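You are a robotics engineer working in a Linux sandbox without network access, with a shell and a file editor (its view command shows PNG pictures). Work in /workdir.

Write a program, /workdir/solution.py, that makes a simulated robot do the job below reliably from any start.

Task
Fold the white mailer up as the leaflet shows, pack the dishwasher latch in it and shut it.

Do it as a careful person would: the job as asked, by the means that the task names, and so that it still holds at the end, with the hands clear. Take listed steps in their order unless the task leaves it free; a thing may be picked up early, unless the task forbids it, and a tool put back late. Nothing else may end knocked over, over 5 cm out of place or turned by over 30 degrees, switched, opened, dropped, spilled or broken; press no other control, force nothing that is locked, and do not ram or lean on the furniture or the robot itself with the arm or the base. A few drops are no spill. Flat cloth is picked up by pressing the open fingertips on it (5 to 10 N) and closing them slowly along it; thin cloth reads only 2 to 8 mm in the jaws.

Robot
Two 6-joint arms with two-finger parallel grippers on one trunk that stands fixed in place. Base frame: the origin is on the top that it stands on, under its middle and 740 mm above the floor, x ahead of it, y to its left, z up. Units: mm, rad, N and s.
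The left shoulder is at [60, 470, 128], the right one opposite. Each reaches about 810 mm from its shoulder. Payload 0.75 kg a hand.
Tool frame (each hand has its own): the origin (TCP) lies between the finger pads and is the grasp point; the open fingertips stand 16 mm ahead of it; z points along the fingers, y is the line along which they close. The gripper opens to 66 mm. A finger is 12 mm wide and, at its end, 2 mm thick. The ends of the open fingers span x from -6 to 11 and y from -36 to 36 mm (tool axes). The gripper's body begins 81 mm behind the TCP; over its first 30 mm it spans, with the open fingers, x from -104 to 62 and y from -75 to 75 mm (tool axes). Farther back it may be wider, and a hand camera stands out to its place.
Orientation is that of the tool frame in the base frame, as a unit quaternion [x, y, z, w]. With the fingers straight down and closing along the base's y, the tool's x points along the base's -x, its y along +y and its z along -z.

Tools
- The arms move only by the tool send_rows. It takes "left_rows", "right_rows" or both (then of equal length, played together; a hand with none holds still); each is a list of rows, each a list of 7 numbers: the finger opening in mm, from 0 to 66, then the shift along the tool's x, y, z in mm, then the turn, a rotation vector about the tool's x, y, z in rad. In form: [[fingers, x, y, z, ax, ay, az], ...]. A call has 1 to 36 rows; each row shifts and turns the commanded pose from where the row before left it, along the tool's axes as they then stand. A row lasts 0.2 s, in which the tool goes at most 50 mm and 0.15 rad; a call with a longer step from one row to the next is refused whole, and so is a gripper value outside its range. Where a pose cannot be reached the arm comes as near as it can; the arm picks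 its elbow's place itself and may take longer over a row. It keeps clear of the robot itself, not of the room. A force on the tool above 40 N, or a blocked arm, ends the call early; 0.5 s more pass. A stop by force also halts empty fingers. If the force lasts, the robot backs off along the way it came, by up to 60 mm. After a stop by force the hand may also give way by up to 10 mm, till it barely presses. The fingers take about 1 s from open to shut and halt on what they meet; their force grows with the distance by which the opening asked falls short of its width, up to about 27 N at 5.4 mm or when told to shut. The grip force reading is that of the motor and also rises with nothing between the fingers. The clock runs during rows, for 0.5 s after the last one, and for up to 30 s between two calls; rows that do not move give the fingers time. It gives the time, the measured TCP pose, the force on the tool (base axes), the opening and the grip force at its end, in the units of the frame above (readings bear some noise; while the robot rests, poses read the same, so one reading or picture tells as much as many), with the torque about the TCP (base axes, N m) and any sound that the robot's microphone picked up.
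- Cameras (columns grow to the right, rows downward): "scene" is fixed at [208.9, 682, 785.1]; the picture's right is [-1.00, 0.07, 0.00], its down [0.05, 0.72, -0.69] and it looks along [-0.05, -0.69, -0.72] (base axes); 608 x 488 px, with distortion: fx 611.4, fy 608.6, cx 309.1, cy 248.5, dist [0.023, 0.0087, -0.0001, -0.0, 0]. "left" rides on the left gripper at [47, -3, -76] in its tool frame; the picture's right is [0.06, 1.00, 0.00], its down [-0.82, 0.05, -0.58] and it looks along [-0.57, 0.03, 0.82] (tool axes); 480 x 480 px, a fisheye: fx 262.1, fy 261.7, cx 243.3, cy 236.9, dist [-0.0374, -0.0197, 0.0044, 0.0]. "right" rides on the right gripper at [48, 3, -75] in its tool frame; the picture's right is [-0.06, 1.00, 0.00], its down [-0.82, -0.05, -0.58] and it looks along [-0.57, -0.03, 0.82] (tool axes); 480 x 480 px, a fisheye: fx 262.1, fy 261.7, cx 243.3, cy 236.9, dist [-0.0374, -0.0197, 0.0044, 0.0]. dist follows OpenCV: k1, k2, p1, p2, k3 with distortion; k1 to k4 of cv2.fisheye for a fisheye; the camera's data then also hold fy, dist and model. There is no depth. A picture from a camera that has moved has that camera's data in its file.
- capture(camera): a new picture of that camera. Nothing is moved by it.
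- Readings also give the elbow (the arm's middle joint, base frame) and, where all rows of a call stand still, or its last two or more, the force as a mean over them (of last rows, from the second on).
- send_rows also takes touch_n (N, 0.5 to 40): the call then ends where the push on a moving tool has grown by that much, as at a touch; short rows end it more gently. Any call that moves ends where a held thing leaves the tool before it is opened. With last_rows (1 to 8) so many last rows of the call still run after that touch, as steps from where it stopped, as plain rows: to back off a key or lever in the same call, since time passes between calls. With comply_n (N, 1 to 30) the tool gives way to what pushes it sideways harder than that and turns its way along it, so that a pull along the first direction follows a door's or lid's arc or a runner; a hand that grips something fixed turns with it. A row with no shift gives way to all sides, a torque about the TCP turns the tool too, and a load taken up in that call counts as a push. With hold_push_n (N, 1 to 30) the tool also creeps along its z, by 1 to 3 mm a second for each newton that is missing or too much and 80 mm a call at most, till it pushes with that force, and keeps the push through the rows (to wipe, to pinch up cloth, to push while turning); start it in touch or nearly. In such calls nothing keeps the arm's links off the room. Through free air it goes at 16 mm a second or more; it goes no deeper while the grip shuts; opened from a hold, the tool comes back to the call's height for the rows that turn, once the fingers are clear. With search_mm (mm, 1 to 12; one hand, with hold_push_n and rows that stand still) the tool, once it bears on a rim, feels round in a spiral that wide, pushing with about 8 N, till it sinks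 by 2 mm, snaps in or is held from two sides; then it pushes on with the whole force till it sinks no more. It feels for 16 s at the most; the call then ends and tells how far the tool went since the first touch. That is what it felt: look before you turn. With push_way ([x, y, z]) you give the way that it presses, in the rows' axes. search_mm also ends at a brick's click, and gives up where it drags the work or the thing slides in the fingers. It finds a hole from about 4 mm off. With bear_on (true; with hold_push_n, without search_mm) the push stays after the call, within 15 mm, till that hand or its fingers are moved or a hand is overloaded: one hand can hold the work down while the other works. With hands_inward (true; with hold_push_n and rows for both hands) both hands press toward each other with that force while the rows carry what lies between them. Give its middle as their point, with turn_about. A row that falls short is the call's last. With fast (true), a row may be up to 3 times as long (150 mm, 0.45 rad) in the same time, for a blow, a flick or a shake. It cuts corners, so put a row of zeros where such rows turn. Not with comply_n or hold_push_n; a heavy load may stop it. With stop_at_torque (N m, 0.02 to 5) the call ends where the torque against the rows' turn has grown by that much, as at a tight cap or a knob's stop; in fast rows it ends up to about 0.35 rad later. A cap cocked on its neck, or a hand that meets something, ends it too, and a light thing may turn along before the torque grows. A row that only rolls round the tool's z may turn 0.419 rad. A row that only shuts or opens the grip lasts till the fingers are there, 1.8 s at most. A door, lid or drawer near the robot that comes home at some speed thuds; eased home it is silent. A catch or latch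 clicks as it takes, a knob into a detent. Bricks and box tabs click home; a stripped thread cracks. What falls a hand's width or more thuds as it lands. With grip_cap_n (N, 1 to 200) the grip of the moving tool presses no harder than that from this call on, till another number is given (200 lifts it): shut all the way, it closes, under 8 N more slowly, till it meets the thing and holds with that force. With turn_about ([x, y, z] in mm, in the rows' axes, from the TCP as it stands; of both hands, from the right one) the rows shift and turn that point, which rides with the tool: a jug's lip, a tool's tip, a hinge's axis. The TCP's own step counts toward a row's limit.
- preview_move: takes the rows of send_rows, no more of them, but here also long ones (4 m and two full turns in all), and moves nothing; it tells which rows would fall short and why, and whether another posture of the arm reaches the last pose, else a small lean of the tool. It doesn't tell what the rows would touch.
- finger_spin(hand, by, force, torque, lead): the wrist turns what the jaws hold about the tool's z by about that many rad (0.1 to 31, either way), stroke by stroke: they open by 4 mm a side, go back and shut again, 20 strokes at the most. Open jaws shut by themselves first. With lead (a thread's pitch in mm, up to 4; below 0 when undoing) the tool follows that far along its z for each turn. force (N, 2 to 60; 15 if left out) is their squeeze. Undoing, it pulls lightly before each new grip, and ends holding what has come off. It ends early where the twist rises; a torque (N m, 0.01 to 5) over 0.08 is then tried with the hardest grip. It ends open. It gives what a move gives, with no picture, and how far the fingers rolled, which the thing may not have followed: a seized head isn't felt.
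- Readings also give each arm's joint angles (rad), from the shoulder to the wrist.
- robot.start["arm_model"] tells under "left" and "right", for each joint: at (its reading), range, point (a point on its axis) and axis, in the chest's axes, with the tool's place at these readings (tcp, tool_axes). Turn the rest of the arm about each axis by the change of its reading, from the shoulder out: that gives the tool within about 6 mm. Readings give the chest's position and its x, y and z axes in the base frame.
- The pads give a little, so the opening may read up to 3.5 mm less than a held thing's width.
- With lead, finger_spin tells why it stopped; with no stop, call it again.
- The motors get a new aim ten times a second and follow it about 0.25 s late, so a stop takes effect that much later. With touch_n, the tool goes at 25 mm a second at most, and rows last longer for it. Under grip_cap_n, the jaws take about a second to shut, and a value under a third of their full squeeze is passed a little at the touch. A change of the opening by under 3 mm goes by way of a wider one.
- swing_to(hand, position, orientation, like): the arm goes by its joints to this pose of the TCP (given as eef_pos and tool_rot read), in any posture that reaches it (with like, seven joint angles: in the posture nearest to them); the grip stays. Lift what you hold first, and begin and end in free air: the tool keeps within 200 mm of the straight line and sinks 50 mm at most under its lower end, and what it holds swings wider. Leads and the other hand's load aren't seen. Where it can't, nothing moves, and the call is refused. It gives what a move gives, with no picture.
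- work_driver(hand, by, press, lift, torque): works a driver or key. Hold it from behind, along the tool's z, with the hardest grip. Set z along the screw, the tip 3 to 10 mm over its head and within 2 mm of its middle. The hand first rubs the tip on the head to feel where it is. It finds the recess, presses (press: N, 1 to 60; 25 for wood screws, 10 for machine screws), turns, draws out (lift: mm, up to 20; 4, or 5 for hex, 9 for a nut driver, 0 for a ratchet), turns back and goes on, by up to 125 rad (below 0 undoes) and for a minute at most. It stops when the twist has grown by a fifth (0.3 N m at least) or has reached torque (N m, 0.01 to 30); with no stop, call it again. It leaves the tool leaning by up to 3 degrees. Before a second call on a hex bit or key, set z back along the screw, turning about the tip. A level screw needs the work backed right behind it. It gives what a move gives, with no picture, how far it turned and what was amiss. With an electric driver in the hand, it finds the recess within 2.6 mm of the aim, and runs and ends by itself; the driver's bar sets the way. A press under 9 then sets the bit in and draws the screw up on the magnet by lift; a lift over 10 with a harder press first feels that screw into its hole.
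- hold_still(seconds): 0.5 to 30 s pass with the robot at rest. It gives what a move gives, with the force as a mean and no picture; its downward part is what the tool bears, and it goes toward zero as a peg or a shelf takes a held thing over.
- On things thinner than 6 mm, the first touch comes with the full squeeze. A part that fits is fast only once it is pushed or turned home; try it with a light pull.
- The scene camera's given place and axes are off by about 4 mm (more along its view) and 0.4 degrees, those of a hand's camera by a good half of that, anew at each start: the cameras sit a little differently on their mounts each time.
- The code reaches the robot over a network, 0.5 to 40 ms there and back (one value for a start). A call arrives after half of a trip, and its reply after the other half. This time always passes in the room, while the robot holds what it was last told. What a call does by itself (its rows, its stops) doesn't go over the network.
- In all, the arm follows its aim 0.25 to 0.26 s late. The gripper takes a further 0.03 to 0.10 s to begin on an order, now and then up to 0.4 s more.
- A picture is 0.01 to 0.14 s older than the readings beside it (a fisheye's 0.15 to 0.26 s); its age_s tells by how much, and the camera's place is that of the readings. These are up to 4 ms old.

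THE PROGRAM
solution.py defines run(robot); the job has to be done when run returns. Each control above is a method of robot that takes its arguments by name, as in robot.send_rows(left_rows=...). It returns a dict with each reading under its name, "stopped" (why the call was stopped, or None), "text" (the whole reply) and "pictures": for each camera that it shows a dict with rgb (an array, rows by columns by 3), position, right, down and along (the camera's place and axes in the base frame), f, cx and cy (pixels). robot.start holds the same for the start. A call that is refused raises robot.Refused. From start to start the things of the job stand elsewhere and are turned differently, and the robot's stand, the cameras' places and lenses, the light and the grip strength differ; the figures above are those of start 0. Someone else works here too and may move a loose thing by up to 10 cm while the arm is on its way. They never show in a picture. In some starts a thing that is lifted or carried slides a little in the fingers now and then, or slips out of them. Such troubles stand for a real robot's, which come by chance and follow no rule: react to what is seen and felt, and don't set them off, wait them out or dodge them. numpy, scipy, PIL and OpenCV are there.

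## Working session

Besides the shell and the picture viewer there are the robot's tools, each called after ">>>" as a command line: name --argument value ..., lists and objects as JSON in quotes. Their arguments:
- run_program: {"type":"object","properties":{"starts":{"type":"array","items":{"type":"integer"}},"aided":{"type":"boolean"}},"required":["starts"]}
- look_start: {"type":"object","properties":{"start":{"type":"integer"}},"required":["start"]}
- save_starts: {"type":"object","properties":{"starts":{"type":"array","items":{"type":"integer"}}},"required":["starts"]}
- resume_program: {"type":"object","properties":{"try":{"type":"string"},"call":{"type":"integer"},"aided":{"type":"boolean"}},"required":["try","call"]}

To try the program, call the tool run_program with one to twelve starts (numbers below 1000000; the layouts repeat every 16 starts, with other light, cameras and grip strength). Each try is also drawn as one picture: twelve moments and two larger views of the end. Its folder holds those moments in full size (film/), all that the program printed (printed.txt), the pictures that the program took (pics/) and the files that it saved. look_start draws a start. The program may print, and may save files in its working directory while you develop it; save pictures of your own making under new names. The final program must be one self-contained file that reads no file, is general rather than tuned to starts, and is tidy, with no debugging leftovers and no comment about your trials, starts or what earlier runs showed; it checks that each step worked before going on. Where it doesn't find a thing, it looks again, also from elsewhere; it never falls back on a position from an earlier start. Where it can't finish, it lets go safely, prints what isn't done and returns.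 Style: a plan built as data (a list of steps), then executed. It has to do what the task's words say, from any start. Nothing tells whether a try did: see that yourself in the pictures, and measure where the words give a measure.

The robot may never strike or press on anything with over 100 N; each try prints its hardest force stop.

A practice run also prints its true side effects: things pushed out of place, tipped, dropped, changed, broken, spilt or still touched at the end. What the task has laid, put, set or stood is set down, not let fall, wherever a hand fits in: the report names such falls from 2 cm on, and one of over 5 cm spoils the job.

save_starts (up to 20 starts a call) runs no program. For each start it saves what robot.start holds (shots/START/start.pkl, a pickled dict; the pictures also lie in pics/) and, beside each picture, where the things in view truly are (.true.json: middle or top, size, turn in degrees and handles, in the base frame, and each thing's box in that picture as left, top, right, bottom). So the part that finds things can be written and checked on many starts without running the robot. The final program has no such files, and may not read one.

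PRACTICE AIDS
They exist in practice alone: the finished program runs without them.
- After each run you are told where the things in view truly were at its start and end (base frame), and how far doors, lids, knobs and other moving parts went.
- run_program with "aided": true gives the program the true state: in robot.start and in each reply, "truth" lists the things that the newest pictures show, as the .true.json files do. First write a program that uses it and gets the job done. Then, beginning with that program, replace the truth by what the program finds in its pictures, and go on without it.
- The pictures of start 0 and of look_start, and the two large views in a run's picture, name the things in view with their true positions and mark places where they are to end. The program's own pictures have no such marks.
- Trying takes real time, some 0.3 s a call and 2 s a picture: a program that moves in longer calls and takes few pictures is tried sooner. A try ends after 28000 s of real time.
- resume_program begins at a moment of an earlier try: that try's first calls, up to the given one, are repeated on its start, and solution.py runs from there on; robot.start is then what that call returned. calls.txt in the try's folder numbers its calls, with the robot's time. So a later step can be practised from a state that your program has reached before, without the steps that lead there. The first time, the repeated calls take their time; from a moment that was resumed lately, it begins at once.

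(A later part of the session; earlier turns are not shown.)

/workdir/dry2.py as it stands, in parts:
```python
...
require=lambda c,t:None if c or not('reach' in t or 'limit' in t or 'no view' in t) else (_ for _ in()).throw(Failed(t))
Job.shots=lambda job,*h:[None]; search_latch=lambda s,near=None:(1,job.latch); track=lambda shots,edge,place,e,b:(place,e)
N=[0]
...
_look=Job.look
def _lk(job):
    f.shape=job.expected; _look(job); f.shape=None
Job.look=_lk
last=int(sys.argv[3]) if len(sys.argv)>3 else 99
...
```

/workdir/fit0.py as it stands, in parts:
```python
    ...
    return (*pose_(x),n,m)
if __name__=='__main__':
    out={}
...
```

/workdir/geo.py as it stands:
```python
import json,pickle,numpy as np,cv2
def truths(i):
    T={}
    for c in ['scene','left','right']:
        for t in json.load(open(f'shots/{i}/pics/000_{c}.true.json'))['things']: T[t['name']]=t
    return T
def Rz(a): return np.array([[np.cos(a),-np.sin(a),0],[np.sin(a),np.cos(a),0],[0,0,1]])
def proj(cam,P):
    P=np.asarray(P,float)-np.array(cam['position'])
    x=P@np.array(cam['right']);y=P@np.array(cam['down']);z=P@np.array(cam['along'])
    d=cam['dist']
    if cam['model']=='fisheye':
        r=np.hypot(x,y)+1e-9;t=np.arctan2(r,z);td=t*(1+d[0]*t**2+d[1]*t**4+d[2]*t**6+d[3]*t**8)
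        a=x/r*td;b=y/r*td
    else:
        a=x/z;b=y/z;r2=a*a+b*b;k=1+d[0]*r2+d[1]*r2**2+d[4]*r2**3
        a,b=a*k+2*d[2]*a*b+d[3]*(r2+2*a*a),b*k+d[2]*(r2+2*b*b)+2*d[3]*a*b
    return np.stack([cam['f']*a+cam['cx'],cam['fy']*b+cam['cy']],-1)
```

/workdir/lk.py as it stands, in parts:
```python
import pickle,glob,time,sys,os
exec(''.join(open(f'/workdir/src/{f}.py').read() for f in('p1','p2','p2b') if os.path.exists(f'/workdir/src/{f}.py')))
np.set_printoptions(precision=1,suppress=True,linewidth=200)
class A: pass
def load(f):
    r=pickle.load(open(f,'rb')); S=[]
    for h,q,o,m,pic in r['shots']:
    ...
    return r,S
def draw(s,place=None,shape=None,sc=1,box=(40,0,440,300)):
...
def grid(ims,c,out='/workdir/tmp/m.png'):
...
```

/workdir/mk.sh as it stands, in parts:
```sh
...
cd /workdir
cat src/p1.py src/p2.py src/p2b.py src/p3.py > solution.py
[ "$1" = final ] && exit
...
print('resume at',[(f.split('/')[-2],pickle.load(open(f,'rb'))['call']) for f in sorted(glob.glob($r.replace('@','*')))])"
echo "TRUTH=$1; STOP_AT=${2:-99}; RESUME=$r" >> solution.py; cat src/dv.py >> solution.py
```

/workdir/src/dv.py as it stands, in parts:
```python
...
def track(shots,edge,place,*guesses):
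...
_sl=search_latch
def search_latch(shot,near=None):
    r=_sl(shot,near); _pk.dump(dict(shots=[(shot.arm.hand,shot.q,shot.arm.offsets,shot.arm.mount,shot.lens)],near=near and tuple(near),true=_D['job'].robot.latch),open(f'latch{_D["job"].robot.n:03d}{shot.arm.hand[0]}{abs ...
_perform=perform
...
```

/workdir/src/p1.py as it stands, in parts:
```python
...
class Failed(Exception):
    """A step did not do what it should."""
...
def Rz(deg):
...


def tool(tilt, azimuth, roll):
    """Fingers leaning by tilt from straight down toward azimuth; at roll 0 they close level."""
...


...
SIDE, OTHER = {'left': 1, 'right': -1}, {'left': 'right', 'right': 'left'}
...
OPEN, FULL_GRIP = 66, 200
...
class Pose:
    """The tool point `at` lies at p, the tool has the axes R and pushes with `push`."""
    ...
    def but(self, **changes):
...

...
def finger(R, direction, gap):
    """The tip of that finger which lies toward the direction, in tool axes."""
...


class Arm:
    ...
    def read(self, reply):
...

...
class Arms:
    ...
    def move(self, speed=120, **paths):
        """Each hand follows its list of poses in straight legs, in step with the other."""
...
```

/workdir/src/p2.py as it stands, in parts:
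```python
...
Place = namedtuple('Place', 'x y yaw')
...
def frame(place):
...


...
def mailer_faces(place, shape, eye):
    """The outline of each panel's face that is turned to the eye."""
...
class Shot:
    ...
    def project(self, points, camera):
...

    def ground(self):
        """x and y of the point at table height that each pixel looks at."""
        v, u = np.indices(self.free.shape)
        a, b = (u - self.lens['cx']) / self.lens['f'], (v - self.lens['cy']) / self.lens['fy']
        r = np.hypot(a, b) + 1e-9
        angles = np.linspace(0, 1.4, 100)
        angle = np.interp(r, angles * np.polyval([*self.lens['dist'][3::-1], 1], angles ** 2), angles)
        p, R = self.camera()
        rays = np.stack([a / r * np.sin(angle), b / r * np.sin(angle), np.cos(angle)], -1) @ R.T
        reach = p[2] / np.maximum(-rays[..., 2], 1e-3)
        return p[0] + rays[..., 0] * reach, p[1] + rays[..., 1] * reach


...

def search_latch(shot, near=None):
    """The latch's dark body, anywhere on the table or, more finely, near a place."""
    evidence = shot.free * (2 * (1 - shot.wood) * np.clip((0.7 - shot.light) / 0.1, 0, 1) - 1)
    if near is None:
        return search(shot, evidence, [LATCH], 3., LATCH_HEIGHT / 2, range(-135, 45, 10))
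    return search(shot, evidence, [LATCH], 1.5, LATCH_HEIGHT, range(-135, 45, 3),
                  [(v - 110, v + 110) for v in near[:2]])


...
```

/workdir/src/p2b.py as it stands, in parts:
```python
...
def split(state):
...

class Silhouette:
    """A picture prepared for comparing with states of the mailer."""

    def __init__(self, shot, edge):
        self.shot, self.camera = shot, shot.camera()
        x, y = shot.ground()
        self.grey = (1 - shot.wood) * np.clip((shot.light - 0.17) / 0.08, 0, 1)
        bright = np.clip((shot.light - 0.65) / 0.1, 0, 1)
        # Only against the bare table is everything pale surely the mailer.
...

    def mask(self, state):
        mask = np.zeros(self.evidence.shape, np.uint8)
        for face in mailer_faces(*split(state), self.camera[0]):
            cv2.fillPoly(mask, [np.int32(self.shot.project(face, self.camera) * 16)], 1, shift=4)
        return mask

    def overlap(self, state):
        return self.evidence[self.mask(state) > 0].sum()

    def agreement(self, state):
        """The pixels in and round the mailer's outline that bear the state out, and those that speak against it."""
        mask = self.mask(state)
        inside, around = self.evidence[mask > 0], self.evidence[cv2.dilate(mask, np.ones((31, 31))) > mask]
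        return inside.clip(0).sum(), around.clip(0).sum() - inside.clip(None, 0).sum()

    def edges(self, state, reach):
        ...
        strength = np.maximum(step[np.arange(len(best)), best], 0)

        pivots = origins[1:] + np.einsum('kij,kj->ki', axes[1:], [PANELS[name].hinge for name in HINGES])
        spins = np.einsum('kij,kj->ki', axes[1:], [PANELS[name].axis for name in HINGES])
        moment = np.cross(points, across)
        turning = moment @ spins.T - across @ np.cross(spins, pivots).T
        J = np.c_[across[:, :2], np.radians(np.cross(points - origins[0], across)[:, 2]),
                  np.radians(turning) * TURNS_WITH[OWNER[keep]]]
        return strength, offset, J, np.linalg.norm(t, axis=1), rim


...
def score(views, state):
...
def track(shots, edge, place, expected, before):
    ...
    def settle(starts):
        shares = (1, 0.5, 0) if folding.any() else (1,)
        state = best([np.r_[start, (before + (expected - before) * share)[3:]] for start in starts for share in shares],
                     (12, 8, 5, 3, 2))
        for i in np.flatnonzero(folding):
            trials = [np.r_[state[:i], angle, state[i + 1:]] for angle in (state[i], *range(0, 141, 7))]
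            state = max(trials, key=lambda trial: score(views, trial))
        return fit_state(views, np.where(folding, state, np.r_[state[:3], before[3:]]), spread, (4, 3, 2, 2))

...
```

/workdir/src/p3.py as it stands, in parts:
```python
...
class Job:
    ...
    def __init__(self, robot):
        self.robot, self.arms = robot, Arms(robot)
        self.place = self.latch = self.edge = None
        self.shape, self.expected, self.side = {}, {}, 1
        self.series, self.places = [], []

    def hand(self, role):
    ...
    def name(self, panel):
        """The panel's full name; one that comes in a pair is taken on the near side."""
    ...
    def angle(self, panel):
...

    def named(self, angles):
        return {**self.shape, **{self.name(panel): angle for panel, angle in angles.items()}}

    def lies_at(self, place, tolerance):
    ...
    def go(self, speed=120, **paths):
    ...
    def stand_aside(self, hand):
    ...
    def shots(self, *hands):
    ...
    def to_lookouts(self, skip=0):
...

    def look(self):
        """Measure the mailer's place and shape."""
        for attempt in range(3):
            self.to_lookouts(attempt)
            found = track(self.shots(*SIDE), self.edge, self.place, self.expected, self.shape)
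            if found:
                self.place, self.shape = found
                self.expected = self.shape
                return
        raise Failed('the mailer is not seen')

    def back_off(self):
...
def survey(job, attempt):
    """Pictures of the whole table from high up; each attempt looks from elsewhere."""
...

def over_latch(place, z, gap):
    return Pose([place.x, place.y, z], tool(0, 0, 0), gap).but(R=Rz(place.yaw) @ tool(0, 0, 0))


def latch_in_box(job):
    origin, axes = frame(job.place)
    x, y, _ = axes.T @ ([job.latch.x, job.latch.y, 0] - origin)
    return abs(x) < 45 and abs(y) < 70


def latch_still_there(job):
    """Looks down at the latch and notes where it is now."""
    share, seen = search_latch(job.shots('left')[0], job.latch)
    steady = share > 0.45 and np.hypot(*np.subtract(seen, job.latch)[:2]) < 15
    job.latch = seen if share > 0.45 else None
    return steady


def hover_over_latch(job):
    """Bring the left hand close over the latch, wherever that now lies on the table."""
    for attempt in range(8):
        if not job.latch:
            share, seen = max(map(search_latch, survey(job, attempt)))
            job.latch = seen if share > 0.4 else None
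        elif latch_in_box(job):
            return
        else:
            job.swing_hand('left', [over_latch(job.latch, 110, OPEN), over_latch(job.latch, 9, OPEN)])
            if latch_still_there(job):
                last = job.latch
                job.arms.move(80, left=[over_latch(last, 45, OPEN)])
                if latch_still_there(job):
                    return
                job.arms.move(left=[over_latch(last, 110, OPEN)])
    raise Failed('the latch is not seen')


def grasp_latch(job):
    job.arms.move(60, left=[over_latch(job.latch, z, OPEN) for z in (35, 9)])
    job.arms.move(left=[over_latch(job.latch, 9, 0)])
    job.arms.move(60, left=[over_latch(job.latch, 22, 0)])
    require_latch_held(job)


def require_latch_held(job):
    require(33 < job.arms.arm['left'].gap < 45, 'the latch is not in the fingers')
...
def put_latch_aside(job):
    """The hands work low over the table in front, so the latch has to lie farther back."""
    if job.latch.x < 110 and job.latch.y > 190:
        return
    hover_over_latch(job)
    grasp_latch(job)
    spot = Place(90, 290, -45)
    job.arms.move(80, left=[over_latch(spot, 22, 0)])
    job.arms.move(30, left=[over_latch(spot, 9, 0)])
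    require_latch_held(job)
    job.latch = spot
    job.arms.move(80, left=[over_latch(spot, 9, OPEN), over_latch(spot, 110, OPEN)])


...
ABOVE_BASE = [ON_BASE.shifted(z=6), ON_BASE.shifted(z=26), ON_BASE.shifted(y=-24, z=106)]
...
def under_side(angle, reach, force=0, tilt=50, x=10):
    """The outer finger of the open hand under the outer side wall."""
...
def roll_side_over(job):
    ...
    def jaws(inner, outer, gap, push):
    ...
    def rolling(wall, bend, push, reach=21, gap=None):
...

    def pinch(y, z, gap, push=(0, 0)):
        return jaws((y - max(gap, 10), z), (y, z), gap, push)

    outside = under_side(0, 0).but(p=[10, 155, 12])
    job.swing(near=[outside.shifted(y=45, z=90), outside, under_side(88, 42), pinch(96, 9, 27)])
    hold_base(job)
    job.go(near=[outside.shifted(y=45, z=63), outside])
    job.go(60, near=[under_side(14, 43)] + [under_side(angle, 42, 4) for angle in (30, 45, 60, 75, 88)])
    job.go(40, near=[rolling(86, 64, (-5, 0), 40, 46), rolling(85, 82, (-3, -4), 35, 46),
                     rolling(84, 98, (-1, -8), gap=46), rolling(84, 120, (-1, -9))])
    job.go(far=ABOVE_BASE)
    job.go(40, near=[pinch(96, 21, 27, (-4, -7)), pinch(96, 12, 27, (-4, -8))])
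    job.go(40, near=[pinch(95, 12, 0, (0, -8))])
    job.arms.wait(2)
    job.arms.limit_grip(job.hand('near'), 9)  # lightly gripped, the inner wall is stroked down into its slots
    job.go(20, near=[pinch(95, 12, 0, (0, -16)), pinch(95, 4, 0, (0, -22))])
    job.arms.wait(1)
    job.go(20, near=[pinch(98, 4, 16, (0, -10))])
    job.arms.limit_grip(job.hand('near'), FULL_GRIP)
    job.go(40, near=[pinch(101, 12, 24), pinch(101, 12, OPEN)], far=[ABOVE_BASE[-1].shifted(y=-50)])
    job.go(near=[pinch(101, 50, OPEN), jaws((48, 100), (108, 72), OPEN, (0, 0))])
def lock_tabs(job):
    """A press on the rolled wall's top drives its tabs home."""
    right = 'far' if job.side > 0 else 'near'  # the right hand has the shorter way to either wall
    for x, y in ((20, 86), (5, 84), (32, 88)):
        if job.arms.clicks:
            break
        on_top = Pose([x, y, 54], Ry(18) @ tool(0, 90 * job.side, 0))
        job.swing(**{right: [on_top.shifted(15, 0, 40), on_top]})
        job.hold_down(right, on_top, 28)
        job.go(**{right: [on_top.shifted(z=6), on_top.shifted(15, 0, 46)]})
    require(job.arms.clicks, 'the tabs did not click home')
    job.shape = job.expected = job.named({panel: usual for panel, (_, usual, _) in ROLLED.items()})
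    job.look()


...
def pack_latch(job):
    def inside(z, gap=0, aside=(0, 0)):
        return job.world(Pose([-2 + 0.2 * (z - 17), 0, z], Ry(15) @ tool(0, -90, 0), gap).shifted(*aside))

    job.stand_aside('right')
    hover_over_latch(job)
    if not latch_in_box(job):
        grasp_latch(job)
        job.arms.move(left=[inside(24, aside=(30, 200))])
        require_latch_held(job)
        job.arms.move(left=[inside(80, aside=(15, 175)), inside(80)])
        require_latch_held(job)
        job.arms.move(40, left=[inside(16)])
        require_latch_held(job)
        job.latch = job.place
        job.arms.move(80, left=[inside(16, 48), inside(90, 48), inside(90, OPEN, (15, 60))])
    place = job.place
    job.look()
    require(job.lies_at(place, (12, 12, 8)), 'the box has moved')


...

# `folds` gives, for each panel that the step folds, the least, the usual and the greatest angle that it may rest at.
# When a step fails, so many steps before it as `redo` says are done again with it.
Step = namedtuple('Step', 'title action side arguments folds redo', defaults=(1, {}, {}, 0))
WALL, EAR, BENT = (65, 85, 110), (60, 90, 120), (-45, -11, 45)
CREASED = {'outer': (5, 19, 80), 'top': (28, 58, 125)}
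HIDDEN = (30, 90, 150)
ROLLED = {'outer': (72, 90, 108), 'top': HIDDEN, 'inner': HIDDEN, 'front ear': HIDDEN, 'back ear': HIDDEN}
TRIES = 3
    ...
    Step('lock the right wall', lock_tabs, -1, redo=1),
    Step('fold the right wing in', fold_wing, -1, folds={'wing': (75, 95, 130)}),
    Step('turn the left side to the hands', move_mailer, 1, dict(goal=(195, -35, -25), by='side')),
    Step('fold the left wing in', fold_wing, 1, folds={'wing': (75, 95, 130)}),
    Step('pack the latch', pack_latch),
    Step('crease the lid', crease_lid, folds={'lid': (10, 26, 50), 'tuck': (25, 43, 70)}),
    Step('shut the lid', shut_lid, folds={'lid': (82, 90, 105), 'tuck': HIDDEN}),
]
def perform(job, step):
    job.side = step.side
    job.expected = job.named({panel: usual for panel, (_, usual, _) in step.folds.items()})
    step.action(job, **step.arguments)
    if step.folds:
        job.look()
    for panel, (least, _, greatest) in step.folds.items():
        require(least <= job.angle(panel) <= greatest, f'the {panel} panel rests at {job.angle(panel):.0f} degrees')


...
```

```bash
cd /workdir; cat > t20.py <<'E'
"""all recorded looks through the tracker; stats"""
from lk import *
from multiprocessing import Pool
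def one(f):
    cv2.setNumThreads(1)
    r,S=load(f); tp,ts=r['true']
    if tp is None: return None
    g=track(S,r['edge'],Place(*r['place']),*r['guesses'])
    return f,r['title'],g and (np.subtract(g[0],tp),g[1]),ts,r['guesses'],track.quality
if __name__=='__main__':
    F=sorted(sum((glob.glob(f'runs/{p}/look*.pkl') for p in sys.argv[1:]),[]))
    with Pool(os.cpu_count()) as P: R=[r for r in P.map(one,F,4) if r]
    pickle.dump(R,open('tmp/t20.pkl','wb'))
    print(len(R),'looks; none:',[r[0][5:] for r in R if not r[2]])
    E={}
    for f,t,g,ts,(e,b),q in R:
        if g:
            for k,v in g[1].items():
                if k in ts and abs(e.get(k,0)-b.get(k,0))>.01: E.setdefault((t.split()[0],k),[]).append((v-ts[k],f[5:-4].replace('_start','/').replace('/look',':'),ts[k]))
    for k,v in sorted(E.items()):
        d=np.array([x[0] for x in v]); print(k,len(d),'med %.1f'%np.median(d),'p90 %.1f'%np.percentile(abs(d),90),' '.join(f'{x[1]} {x[0]+x[2]:.0f}/{x[2]:.0f}' for x in v if abs(x[0])>20)[:150])
    by={}
    for f,t,g,*_ in R:
        if g: by.setdefault(os.path.dirname(f),[]).append(g[0])
    d=np.vstack([np.array(v)-np.median(v,0) for v in by.values()]); print('place scatter p50,p95,max',np.percentile(abs(d),[50,95,100],axis=0))
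E
nproc; export OMP_NUM_THREADS=1 OPENBLAS_NUM_THREADS=1; time python3 t20.py '072*' '069_start18'
```

```text
2
235 looks; none: []
('crease', 'lid') 6 med -5.1 p90 5.2 
('crease', 'outer+') 13 med 0.4 p90 1.4 
('crease', 'outer-') 9 med 2.2 p90 3.3 
('crease', 'top+') 13 med 0.2 p90 2.7 
('crease', 'top-') 9 med -1.7 p90 3.0 
('crease', 'tuck') 6 med 4.8 p90 5.5 
('fold', 'back') 13 med 1.9 p90 2.2 
('fold', 'back ear+') 13 med -0.2 p90 1.7 
('fold', 'back ear-') 19 med 3.6 p90 7.6 
('fold', 'front') 13 med -0.8 p90 1.4 
('fold', 'front ear+') 26 med 0.4 p90 4.9 
('fold', 'front ear-') 32 med -0.5 p90 79.4 072/33:341 -1/77 072/33:375 -1/77 072/33:409 -1/96 072/37:328 -2/76 072/38:341 -3/75 072/38:376 -4/76 072/38:411 -3/77 072/40:342 -3/74 072/40:377 -3/
('fold', 'wing+') 7 med 1.7 p90 3.9 
('fold', 'wing-') 7 med -2.8 p90 4.1 
('roll', 'back ear+') 14 med -7.0 p90 37.4 072/32:333 33/87 072/32:386 37/87
('roll', 'back ear-') 12 med -1.0 p90 92.6 072/43:409 -3/89 072/43:447 -4/89 072/43:499 -5/89
('roll', 'front ear+') 14 med -6.0 p90 40.9 072/32:295 127/90 072/32:333 47/89 072/32:386 138/89
('roll', 'front ear-') 12 med 0.5 p90 21.1 072/43:409 109/88 072/47:387 2/93
('roll', 'inner+') 14 med -21.2 p90 28.9 072/34:285 76/104 072/35:291 84/107 072/37:277 77/107 072/39:278 81/103 072/40:291 79/104 072/43:292 80/106 072/47:279 77/106
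('roll', 'inner-') 12 med -4.8 p90 25.7 072/34:394 119/98 072/39:386 37/99 072/47:387 41/67
('roll', 'outer+') 14 med -1.4 p90 2.2 
('roll', 'outer-') 12 med -3.1 p90 5.1 
('roll', 'top+') 14 med 7.7 p90 18.0 072/40:291 101/75
('roll', 'top-') 12 med 7.4 p90 33.1 072/34:394 53/81 072/39:386 40/80 072/47:387 49/15
('shut', 'lid') 7 med -7.8 p90 8.9 
('shut', 'tuck') 7 med 13.6 p90 15.1 
place scatter p50,p95,max [[0.4 0.4 0.2]
 [1.9 1.5 0.7]
 [3.2 2.2 1. ]]
real	1m16.677s
user	2m24.585s
sys	0m4.671s
```

```bash
cd /workdir; python3 - <<'E'
p='src/p2b.py'; s=open(p).read()
a='''        return strength, offset, J, np.linalg.norm(t, axis=1), rim
'''
b='''        return strength, offset, J, own_length(pixels, normal, np.linalg.norm(t, axis=1)), rim
'''
assert a in s; s=s.replace(a,b)
a='''class Silhouette:'''
b='''def own_length(pixels, normal, length):
    """Edges that fall on each other in the picture share their length, so that no pixel counts twice."""
    tangent = normal[:, ::-1] * [1, -1]
    across, apart = (d @ pixels.T - (d * pixels).sum(1)[:, None] for d in (normal, tangent))
    overlap = np.clip(1 - abs(apart) / (6 * length + 1e-9), 0, 1) * np.clip(1.5 - abs(across) / 2, 0, 1)
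    return length / np.maximum((overlap * (abs(normal @ normal.T) > 0.9)).sum(1), 1)


class Silhouette:'''
s=s.replace(a,b); open(p,'w').write(s)
E
export OMP_NUM_THREADS=1 OPENBLAS_NUM_THREADS=1; python3 t19.py | grep -v overlap; time python3 t20.py '072*' '069_start18'
```

```text
[-14, -7, 0, 7, 14, 28, 42, 56, 63, 70, 77, 84, 91, 98, 105, 119]
072_start33/look341.pkl front ear- true 76.6 got 89
  edges   [  0.  88. 106.  55.  56.  50.  81.  74.  86.  81.  84. 100.  89.  25.  34. -28.]
072_start38/look341.pkl front ear- true 75.2 got 85
  edges   [  0.  95.  91.  34.  48.  45.  83.  71.  96. 110. 133. 130. 100.  34.  42. -11.]
072_start40/look342.pkl front ear- true 74.4 got 87
  edges   [  0.  85. 102.  56.  60.  40.  72.  59.  78.  97.  96. 117.  82.  29.  15. -42.]
072_start37/look328.pkl front ear- true 75.9 got 86
  edges   [  0.  93.  99.  48.  42.  52.  66.  62.  89. 110. 128. 133. 104.  40.  47. -13.]
072_start34/look336.pkl front ear- true 74.6 got 80
  edges   [  0.  82. 113.  84. 109. 140. 177. 178. 203. 251. 247. 238. 186. 135. 154.  91.]
072_start35/look342.pkl front ear- true 74.7 got 79
  edges   [  0.  61. 108.  60.  47.  56. 108. 118. 147. 198. 225. 184. 135.  91. 107.  33.]
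072_start33/look316.pkl front ear- true -13.3 got -14
  edges   [  0.  40.  41.  22.  16.  -5. -12. -42. -72. -86. -76. -32. -23. -42. -41. -92.]
072_start38/look316.pkl front ear- true -11.9 got -12
  edges   [  0.  40.  37.  22.  34.  -2.  -5. -36. -53. -75. -77. -59. -33. -51. -47. -98.]
235 looks; none: []
('crease', 'lid') 6 med -5.7 p90 6.5 
('crease', 'outer+') 13 med 0.0 p90 1.8 
('crease', 'outer-') 9 med 2.4 p90 3.5 
('crease', 'top+') 13 med 0.4 p90 3.5 
('crease', 'top-') 9 med -2.2 p90 3.3 
('crease', 'tuck') 6 med 4.8 p90 5.7 
('fold', 'back') 13 med 2.0 p90 2.3 
('fold', 'back ear+') 13 med -0.2 p90 1.6 
('fold', 'back ear-') 19 med -6.1 p90 7.8 
('fold', 'front') 13 med -0.9 p90 1.7 
('fold', 'front ear+') 26 med 0.2 p90 1.6 
('fold', 'front ear-') 32 med 5.1 p90 10.8 
('fold', 'wing+') 7 med 1.7 p90 3.9 
('fold', 'wing-') 7 med -3.1 p90 4.5 
('roll', 'back ear+') 14 med -6.0 p90 25.0 072/32:295 107/83 072/32:386 112/87 072/35:291 120/90
('roll', 'back ear-') 12 med -0.6 p90 4.9 072/43:409 110/89
('roll', 'front ear+') 14 med -1.7 p90 33.8 072/32:295 126/90 072/32:386 126/89 072/40:291 61/90
('roll', 'front ear-') 12 med -0.7 p90 18.1 072/43:409 108/88
('roll', 'inner+') 14 med -24.3 p90 30.0 072/34:285 76/104 072/35:291 77/107 072/37:277 79/107 072/38:290 65/103 072/39:278 82/103 072/41:291 72/102 072/43:292 76/106 072/47:279 79/106
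('roll', 'inner-') 12 med -8.5 p90 11.3 072/47:387 3/67
('roll', 'outer+') 14 med -1.4 p90 2.1 
('roll', 'outer-') 12 med -0.7 p90 5.2 
('roll', 'top+') 14 med 12.9 p90 17.9 072/38:290 99/76
('roll', 'top-') 12 med 9.1 p90 11.9 072/47:387 80/15
('shut', 'lid') 7 med -2.9 p90 9.1 
('shut', 'tuck') 7 med 11.7 p90 54.7 072/34:515 142/88 072/41:530 145/88 072/44:520 142/88
place scatter p50,p95,max [[0.5 0.4 0.2]
 [1.8 1.5 0.7]
 [3.3 2.2 1. ]]
real	2m12.202s
user	3m39.043s
sys	0m41.758s
```

```bash
cd /workdir; sed -n '/^-- 19/,$p' runs/072_start39/log.txt | sed -E 's/ (FE|BE|T|I|O)[-+]-?[0-9]+//g' | cut -c1-200 | head -30; grep -E "^(44|45|46|47)[0-9]" runs/072_start39/calls.txt | cut -c1-120 | head -40
```

```text
-- 19 fold the left wing in, after call 428 
     go 431 f(1 -1 1)g0.0 (195 -34 -24) F86 B91 W-98
     go 432 f(1 -2 -1)g0.0 (195 -34 -24) F86 B91 W-98
     go 436 n(-1 0 -2)g0.0 (195 -34 -24) F86 B91 W-98
     go 437 n(1 4 1)g0.0 (195 -34 -24) F86 B92 W+154 W-98
     go 439 n(-1 -1 -0)g0.0 (195 -35 -24) F86 B91 W+92 W-98
     go 440 f(-2 -1 -0)g0.0 (194 -35 -24) F86 B91 W+92 W-98
   saw 448 q0.95 err (0.1 -0.9 -0.2)/81/98 | true (194 -35 -24) F86 B91 W+92 W-98
-- 20 pack the latch, after call 448 
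   latch 452 0.69 (14 199 -117) true [11.0, 198.0, 12.0, -119.0]
   latch 455 0.67 (16 200 -117) true [11.0, 198.0, 12.0, -119.0]
   saw 468 q0.92 err (-0.7 -0.3 0.0)/81/98 | true (259 -186 -52) F86 B91 W+92 W-98
   FAILED 468 the box has moved (259 -186 -52) F86 B91 W+92 W-98
   saw 477 q0.91 err (-0.7 -1.6 -0.0)/81/98 | true (259 -186 -52) F86 B91 W+92 W-98
-- 18 turn the left side to the hands, after call 477 
   FAILED 478 the left hand cannot reach (259 -186 -52) F86 B91 W+92 W-98
   RECOVER FAILED 478 the left hand cannot reach
   saw 487 q0.91 err (-0.9 -1.7 0.1)/81/98 | true (259 -186 -52) F86 B91 W+92 W-98
-- 18 turn the left side to the hands, after call 487 
   FAILED 488 the left hand cannot reach (259 -186 -52) F86 B91 W+92 W-98
   RECOVER FAILED 488 the left hand cannot reach
-- end after call 492 (259 -186 -52) F86 B91 W+92 W-98
440 874.0 s swing_to
441 876.5 s swing_to
442 879.8 s send_rows
443 881.1 s swing_to
444 884.0 s send_rows
445 885.0 s hold_still
446 885.0 s capture
447 885.0 s capture
448 887.2 s swing_to
449 889.0 s swing_to
450 890.0 s hold_still
451 890.0 s capture
452 891.6 s send_rows
453 892.6 s hold_still
454 892.6 s capture
455 894.0 s send_rows
456 896.2 s send_rows
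457 897.1 s send_rows
458 900.2 s send_rows
459 902.9 s send_rows
460 905.2 s send_rows
461 908.8 s send_rows
462 910.4 s swing_to
463 912.4 s swing_to
464 913.9 s swing_to
465 914.9 s hold_still
466 914.9 s capture
467 914.9 s capture
468 918.0 s swing_to
469 918.8 s swing_to
470 919.5 s send_rows
471 920.2 s send_rows
472 921.2 s swing_to
473 922.5 s swing_to
474 923.5 s hold_still
475 923.5 s capture
476 923.5 s capture
477 925.1 s swing_to
478 925.8 s swing_to
479 926.5 s swing_to
```

View /workdir/runs/072_start39/film.png

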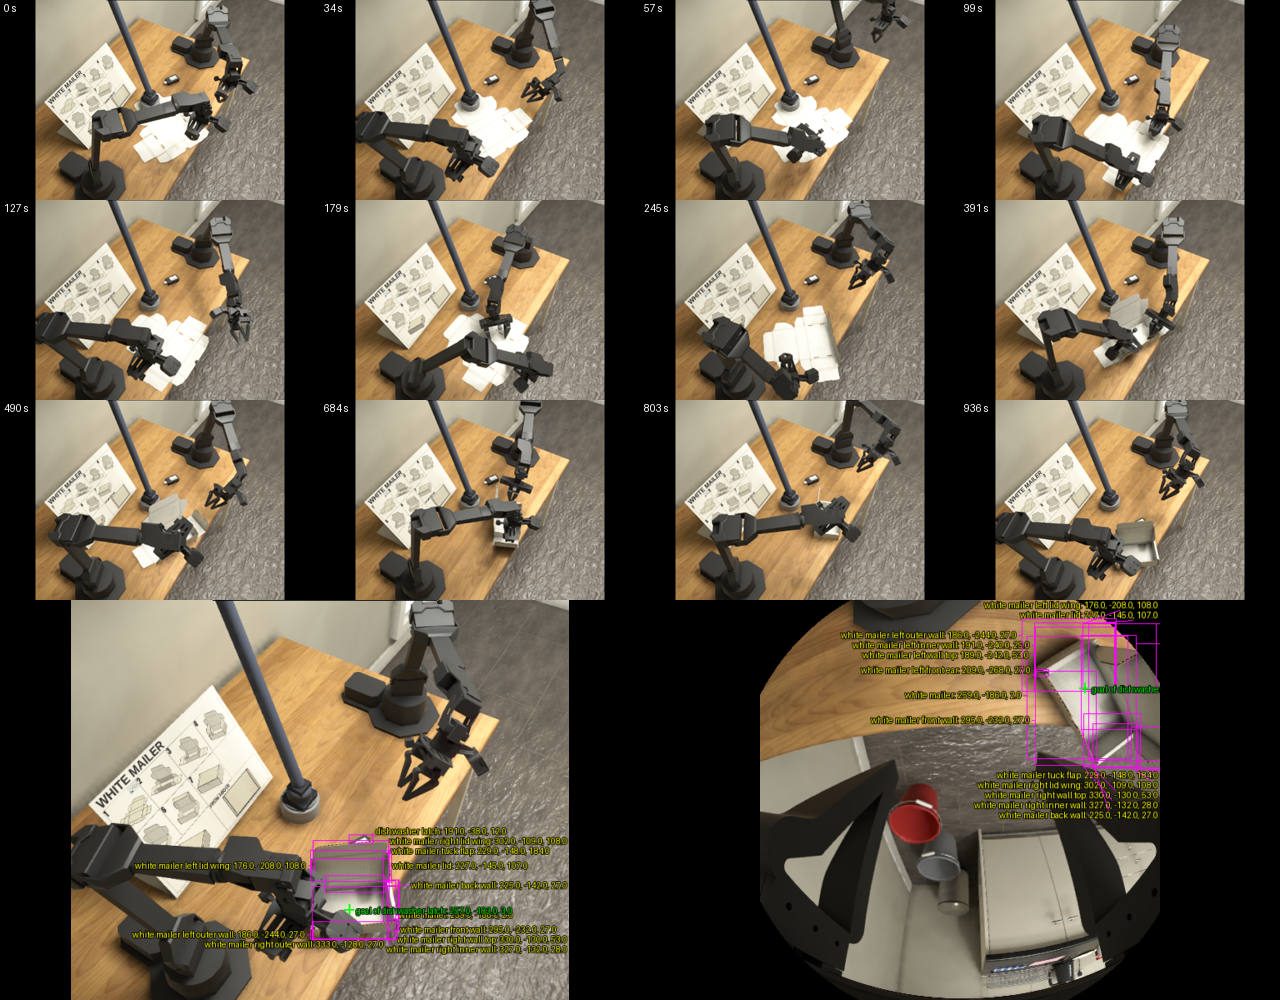

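```bash
cd /workdir; cat > t21.py <<'E'
from lk import *
ims=[]
for f in sorted(glob.glob('runs/07[2-9]*/look*.pkl')+glob.glob('runs/069_start18/look*.pkl')):
    t=pickle.load(open(f,'rb'))['title']
    if t in('pack the latch','fold the left wing in'):
        r,S=load(f); p=Place(*r['true'][0])
        out=[search_latch(s,p) for s in S]
        print(f[5:],t[:9],*['%.2f %s'%(a,np.subtract(b,p).round()) for a,b in out])
        if t[0]=='p' and len(ims)<6: ims+=[draw(s,sc=1,box=(80,20,420,270)) for s in S]
grid(ims,2)
E
python3 t21.py
```

```text
069_start18/look440.pkl fold the  0.35 [ 55.  19. -92.] 0.58 [46. 70.  1.]
069_start18/look460.pkl pack the  0.64 [ -8.   1. -90.] 0.57 [46. 70.  0.]
072_start34/look454.pkl fold the  0.35 [ 55.  18. -92.] 0.51 [43. 68.  1.]
072_start34/look474.pkl pack the  0.61 [ -6.   1. -96.] 0.59 [43. 68.  0.]
072_start35/look460.pkl fold the  0.32 [ 73.  14. -84.] 0.58 [46. 72.  0.]
072_start35/look480.pkl pack the  0.59 [-10.   1. -84.] 0.62 [44. 73.  0.]
072_start37/look488.pkl fold the  0.32 [ 61.  16. -92.] 0.51 [55. 67.  1.]
072_start37/look508.pkl pack the  0.60 [  1.  -2. -89.] 0.61 [  2.  -2. -89.]
072_start39/look448.pkl fold the  0.31 [ 79.   8. -84.] 0.62 [54. 66.  0.]
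072_start39/look468.pkl pack the  0.28 [ 90. 104.  52.] 0.47 [-107.    2.    7.]
072_start39/look477.pkl pack the  0.38 [ 84. -66. -56.] 0.42 [80. 28. 10.]
072_start41/look469.pkl fold the  0.36 [ 56.  16. -92.] 0.46 [46. 70.  1.]
072_start41/look489.pkl pack the  0.61 [ -5.  -2. -90.] 0.59 [ -4.  -2. -90.]
072_start44/look459.pkl fold the  0.34 [ 96. -54. -66.] 0.46 [40. 74.  6.]
072_start44/look479.pkl pack the  0.57 [ -0.  -4. -94.] 0.60 [  1.  -5. -91.]
```

View /workdir/tmp/m.png

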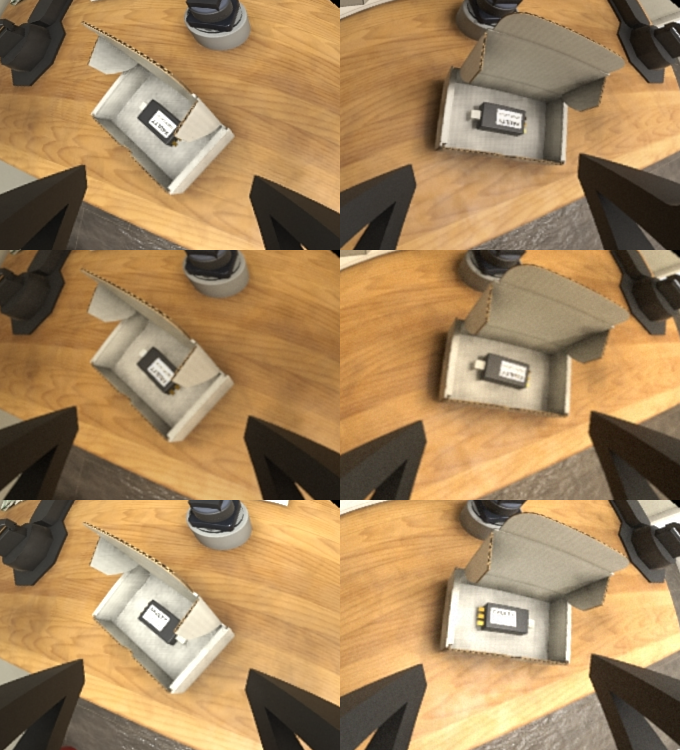

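```bash
cd /workdir; python3 - <<'E'
def edit(p,pairs):
    s=open(p).read()
    for a,b in pairs:
        assert s.count(a)==1,(s.count(a),a)
        s=s.replace(a,b)
    open(p,'w').write(s)
edit('src/p2.py',[
('''    def ground(self):''','''    def covered(self, place, shape):
        """The pixels that the mailer covers."""
        camera, mask = self.camera(), np.zeros(self.free.shape, np.uint8)
        for face in mailer_faces(place, shape, camera[0]):
            cv2.fillPoly(mask, [np.int32(self.project(face, camera) * 16)], 1, shift=4)
        return mask

    def ground(self):'''),
('''def search_latch(shot, near=None):
    """The latch's dark body, anywhere on the table or, more finely, near a place."""
    evidence = shot.free * (2 * (1 - shot.wood) * np.clip((0.7 - shot.light) / 0.1, 0, 1) - 1)
''','''def search_latch(shot, near=None, within=110, ignored=0):
    """The latch's dark body, anywhere on the table or, more finely, near a place."""
    evidence = shot.free * (2 * (1 - shot.wood) * (1 - ignored) * np.clip((0.7 - shot.light) / 0.1, 0, 1) - 1)
'''),
('[(v - 110, v + 110) for v in near[:2]]','[(v - within, v + within) for v in near[:2]]')])
edit('src/p2b.py',[
('''    def mask(self, state):
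        mask = np.zeros(self.evidence.shape, np.uint8)
        for face in mailer_faces(*split(state), self.camera[0]):
            cv2.fillPoly(mask, [np.int32(self.shot.project(face, self.camera) * 16)], 1, shift=4)
        return mask

''',''),
('self.evidence[self.mask(state) > 0]','self.evidence[self.shot.covered(*split(state)) > 0]'),
('mask = self.mask(state)','mask = self.shot.covered(*split(state))'),
('key=lambda trial: score(views, trial))','key=lambda trial: score(views, trial) - 0.35 * abs(trial[i] - expected[i]))'),
])
edit('src/p3.py',[
('''        self.series, self.places = [], []
''','''        self.series, self.places, self.last_shots = [], [], []
'''),
('''    def look(self):
        """Measure the mailer's place and shape."""
        for attempt in range(3):
            self.to_lookouts(attempt)
            found = track(self.shots(*SIDE), self.edge, self.place, self.expected, self.shape)
            if found:
                self.place, self.shape = found
                self.expected = self.shape
                return
        raise Failed('the mailer is not seen')
''','''    def look(self, folds=None):
        """Measure the mailer's place and shape and check the folds; if anything is amiss, look from elsewhere."""
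        before, troubles = self.shape, ['the mailer is not seen']
        for attempt in range(3):
            self.to_lookouts(attempt)
            self.last_shots = self.shots(*SIDE)
            found = track(self.last_shots, self.edge, self.place, self.expected, before)
            if found:
                self.place, self.shape = found
                troubles = [f'the {panel} panel rests at {self.angle(panel):.0f} degrees'
                            for panel, fold in (folds or {}).items() if not fold.least < self.angle(panel) < fold.most]
            if not troubles:
                break
        self.expected = self.shape
        require(not troubles, ', '.join(troubles))
'''),
('''def latch_in_box(job):
    origin, axes = frame(job.place)
    x, y, _ = axes.T @ ([job.latch.x, job.latch.y, 0] - origin)
    return abs(x) < 45 and abs(y) < 70
''','''def latch_in_box(job):
    return max(search_latch(shot, job.place, 25)[0] for shot in job.last_shots) > 0.42


def latch_on_table(job, shots, near=None):
    """Where the latch lies beside the mailer, whose shaded walls may look as dark; None if it is not seen."""
    share, seen = max(search_latch(shot, near, ignored=shot.covered(job.place, job.shape) if job.shape else 0)
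                      for shot in shots)
    return seen if share > 0.42 else None
'''),
('''    share, seen = search_latch(job.shots('left')[0], job.latch)
    steady = share > 0.45 and np.hypot(*np.subtract(seen, job.latch)[:2]) < 15
    job.latch = seen if share > 0.45 else None
    return steady
''','''    last, job.latch = job.latch, latch_on_table(job, job.shots('left'), job.latch)
    return job.latch and np.hypot(job.latch.x - last.x, job.latch.y - last.y) < 15
'''),
('''            share, seen = max(map(search_latch, survey(job, attempt)))
            job.latch = seen if share > 0.4 else None
        elif latch_in_box(job):
            return
''','''            job.latch = latch_on_table(job, survey(job, attempt))
'''),
('''    spot = Place(90, 290, -45)
    job.arms.move(80, left=[over_latch(spot, 22, 0)])
    job.arms.move(30, left=[over_latch(spot, 9, 0)])
    require_latch_held(job)
    job.latch = spot
    job.arms.move(80, left=[over_latch(spot, 9, OPEN), over_latch(spot, 110, OPEN)])
''','''    job.arms.move(30, left=[over_latch(LATCH_SPOT, 9, 0)])
    require_latch_held(job)
    job.latch = LATCH_SPOT
    job.arms.move(80, left=[over_latch(LATCH_SPOT, z, OPEN) for z in (9, 110)])
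'''),
('''def grasp_latch(job):
''','''def fetch_latch(job):
    """Pick the latch up and carry it, low over the table, to a spot that is clear of the mailer."""
    hover_over_latch(job)
'''),
('''    job.arms.move(60, left=[over_latch(job.latch, 22, 0)])
    require_latch_held(job)
''','''    job.arms.move(60, left=[over_latch(job.latch, 22, 0)])
    require_latch_held(job)
    job.arms.move(80, left=[over_latch(LATCH_SPOT, 22, 0)])
    require_latch_held(job)
'''),
('''    hover_over_latch(job)
    grasp_latch(job)
''','''    fetch_latch(job)
'''),
('''    job.stand_aside('right')
    hover_over_latch(job)
    if not latch_in_box(job):
        grasp_latch(job)
        job.arms.move(left=[inside(24, aside=(30, 200))])
        require_latch_held(job)
        job.arms.move(left=[inside(80, aside=(15, 175)), inside(80)])
        require_latch_held(job)
        job.arms.move(40, left=[inside(16)])
        require_latch_held(job)
        job.latch = job.place
        job.arms.move(80, left=[inside(16, 48), inside(90, 48), inside(90, OPEN, (15, 60))])
    place = job.place
    job.look()
    require(job.lies_at(place, (12, 12, 8)), 'the box has moved')
''','''    if latch_in_box(job):
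        return
    job.stand_aside('right')
    fetch_latch(job)
    job.arms.move(left=[inside(24, aside=(30, 200))])
    require_latch_held(job)
    job.arms.move(left=[inside(80, aside=(15, 175)), inside(80)])
    require_latch_held(job)
    job.arms.move(40, left=[inside(16)])
    job.latch = None
    job.arms.move(80, left=[inside(16, 48), inside(90, 48), inside(90, OPEN, (15, 60))])
    job.look()
    require(latch_in_box(job), 'the latch is not seen in the box')
'''),
('''def over_latch(place, z, gap):
    return Pose([place.x, place.y, z], tool(0, 0, 0), gap).but(R=Rz(place.yaw) @ tool(0, 0, 0))
''','''LATCH_SPOT = Place(90, 290, -45)


def over_latch(place, z, gap):
    return Pose([place.x, place.y, z], tool(0, place.yaw, 0), gap)
'''),
('''    job.go(60, near=[under_side(14, 43)] + [under_side(angle, 42, 4) for angle in (30, 45, 60, 75, 88)])
    job.go(40, near=[rolling(86, 64, (-5, 0), 40, 46), rolling(85, 82, (-3, -4), 35, 46),
                     rolling(84, 98, (-1, -8), gap=46), rolling(84, 120, (-1, -9))])
    job.go(far=ABOVE_BASE)
    job.go(40, near=[pinch(96, 21, 27, (-4, -7)), pinch(96, 12, 27, (-4, -8))])
''','''    raised = under_side(88, 43, 6, 60)
    job.go(60, near=[under_side(14, 43), under_side(30, 42, 4), under_side(45, 42, 4), under_side(60, 42, 5),
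                     under_side(75, 42, 6, 55), raised, raised.but(gap=46, at=finger(raised.R, [0, 1, 0], 46))])
    job.go(40, near=[rolling(86, 64, (-6, 0), 40, 46), rolling(85, 82, (-4, -4), 35, 46),
                     rolling(84, 98, (-3, -7), gap=46), rolling(84, 120, (-3, -8))])
    job.go(far=ABOVE_BASE)
    # The fingertip stays on the inner wall's face till that is nearly upright: its end would jam on the pad.
    job.go(40, near=[jaws((69, 32), (96, 21), None, (-3, -6)), jaws((78, 26), (96, 21), None, (-3, -5))])
    job.go(40, near=[pinch(96, 12, 19, (-3, -8))])
'''),
('''    job.shape = job.expected = job.named({panel: usual for panel, (_, usual, _) in ROLLED.items()})
''','''    job.shape = job.expected = job.folded(ROLLED)
'''),
('''    def named(self, angles):
        return {**self.shape, **{self.name(panel): angle for panel, angle in angles.items()}}
''','''    def folded(self, folds):
        """The present shape with these folds at their usual angles."""
        return {**self.shape, **{self.name(panel): fold.usual for panel, fold in folds.items()}}
'''),
('''    job.expected = job.named({panel: usual for panel, (_, usual, _) in step.folds.items()})
    step.action(job, **step.arguments)
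    if step.folds:
        job.look()
    for panel, (least, _, greatest) in step.folds.items():
        require(least <= job.angle(panel) <= greatest, f'the {panel} panel rests at {job.angle(panel):.0f} degrees')
''','''    job.expected = job.folded(step.folds)
    step.action(job, **step.arguments)
    if step.folds:
        job.look(step.folds)
'''),
('''# `folds` gives, for each panel that the step folds, the least, the usual and the greatest angle that it may rest at.
''','''# `folds` gives, for each panel that the step folds, the angles that it may rest at afterwards.
'''),
('''WALL, EAR, BENT = (65, 85, 110), (60, 90, 120), (-45, -11, 45)
CREASED = {'outer': (5, 19, 80), 'top': (28, 58, 125)}
HIDDEN = (30, 90, 150)
ROLLED = {'outer': (72, 90, 108), ''','''Fold = namedtuple('Fold', 'least usual most')
WALL, EAR, WING = Fold(65, 85, 110), Fold(55, 90, 125), Fold(75, 95, 130)
BENT, HIDDEN = Fold(-45, -11, 45), Fold(-np.inf, 90, np.inf)
CREASED = {'outer': Fold(5, 19, 80), 'top': Fold(28, 58, 125)}
ROLLED = {'outer': Fold(72, 90, 108), '''),
("fold_wing, -1, folds={'wing': (75, 95, 130)}","fold_wing, -1, folds={'wing': WING}"),
("fold_wing, 1, folds={'wing': (75, 95, 130)}","fold_wing, 1, folds={'wing': WING}"),
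("{'lid': (10, 26, 50), 'tuck': (25, 43, 70)}","{'lid': Fold(8, 26, 50), 'tuck': Fold(25, 43, 70)}"),
("{'lid': (82, 90, 105),","{'lid': Fold(79, 90, 105),"),
])
edit('src/dv.py',[("def search_latch(shot,near=None):\n    r=_sl(shot,near);","def search_latch(shot,near=None,*a,**k):\n    r=_sl(shot,near,*a,**k);")])
edit('dry2.py',[("Job.shots=lambda job,*h:[None]; search_latch=lambda s,near=None:(1,job.latch);","Job.shots=lambda job,*h:[None]; latch_on_table=lambda job,s,near=None:job.latch; latch_in_box=lambda job:job.latch is None;"),
("def _lk(job):\n    f.shape=job.expected; _look(job)","def _lk(job,*a):\n    f.shape=job.expected; _look(job,*a)")])
E
sed -i 's/out=\[search_latch(s,p) for s in S\]/out=[search_latch(s,p,25) for s in S]+[search_latch(s,None,ignored=s.covered(*track(S,r["edge"],Place(*r["place"]),*r["guesses"]))) for s in S]/' t21.py; python3 t21.py; python3 dry2.py 9 366 | cut -c1-200; python3 dry2.py 7 318 | cut -c1-200
```

```text
069_start18/look440.pkl fold the  0.10 [-25.  23.  10.] 0.08 [ 24. -25. -89.] 0.68 [-112.  313.   20.] 0.49 [-124. -347.   20.]
069_start18/look460.pkl pack the  0.65 [ -7.   2. -90.] 0.51 [ -6.   0. -90.] 0.38 [-207.    7.  -81.] 0.46 [-129. -347.   19.]
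072_start34/look454.pkl fold the  0.09 [ 20. -18.  -5.] 0.07 [-20.  22.   1.] 0.61 [-113.  308.   20.] 0.46 [-131. -352.   20.]
072_start34/look474.pkl pack the  0.62 [ -7.   0. -96.] 0.47 [ -6.  -2. -90.] 0.38 [-208.    6.  -81.] 0.44 [-127. -354.   19.]
072_start35/look460.pkl fold the  0.10 [-25.  22.   6.] 0.09 [-20.  23.  -6.] 0.58 [-112.  330.  -21.] 0.44 [-100. -357.  -21.]
072_start35/look480.pkl pack the  0.60 [ -8.   2. -87.] 0.61 [ -8.   0. -90.] 0.38 [-225.   45.   29.] 0.44 [ -99. -357.  -21.]
072_start37/look488.pkl fold the  0.18 [-25.  18.   7.] 0.08 [-25.  24. -89.] 0.54 [-132.  280.   60.] 0.45 [-141. -350.   20.]
072_start37/look508.pkl pack the  0.59 [  0.  -2. -89.] 0.62 [  2.  -2. -89.] 0.38 [-192.    4.  -80.] 0.48 [-207.   34. -110.]
072_start39/look448.pkl fold the  0.09 [-25.  20.   3.] 0.14 [-25.  24. -90.] 0.54 [-179.  233. -101.] 0.46 [-122. -352.   19.]
072_start39/look468.pkl pack the  0.11 [ 24.  24. -11.] 0.15 [ 18. -18.  13.] 0.61 [-67. 147. -63.] 0.49 [-67. 153. -63.]
072_start39/look477.pkl pack the  0.01 [-16.  24.  -2.] 0.15 [-25.  24.  91.] 0.51 [-208. -198.   47.] 0.52 [-253.  156.   77.]
072_start41/look469.pkl fold the  0.10 [ 23. -14.  -5.] 0.04 [ 24. -25. -89.] 0.60 [-108.  324.  -20.] 0.44 [ -93. -357.  -20.]
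072_start41/look489.pkl pack the  0.60 [ -4.  -1. -90.] 0.58 [ -4.  -1. -90.] 0.38 [-203.    7.  -81.] 0.44 [ -89. -359.  -21.]
072_start44/look459.pkl fold the  0.07 [-25.  11.  -9.] 0.13 [-25.  24. -90.] 0.56 [-104.  324.  -21.] 0.48 [-122. -351.   19.]
072_start44/look479.pkl pack the  0.57 [ -1.  -4. -94.] 0.61 [  0.  -6. -91.] 0.43 [-206.   39.   28.] 0.48 [-206.   33. -112.]
  0 _fm 19 views
  3 refine_calibration 10 views
  4 fold_front rows 73: r table finger1_4 -6
  9 crease_side rows 162: r limit 5 4
  9 crease_side rows 163: r limit 5 3
  20 pack_latch rows 343: l lid rail 13
  20 pack_latch rows 344: l base finger1_0 2; l front finger1_7 2; l lid rail 10; l wing- block 14
  22 shut_lid SWING r 368: r pole @330 8
dry done 380 calls
  0 _fm 19 views
  3 refine_calibration 10 views
  4 fold_front rows 65: r table finger1_4 -6
  9 crease_side rows 154: r limit 5 4
  9 crease_side rows 155: r limit 5 3
  20 pack_latch rows 335: l lid rail 13
  20 pack_latch rows 336: l base finger1_0 2; l front finger1_7 2; l lid rail 10; l wing- block 14
  22 shut_lid SWING r 360: r pole @330 8
dry done 372 calls
```

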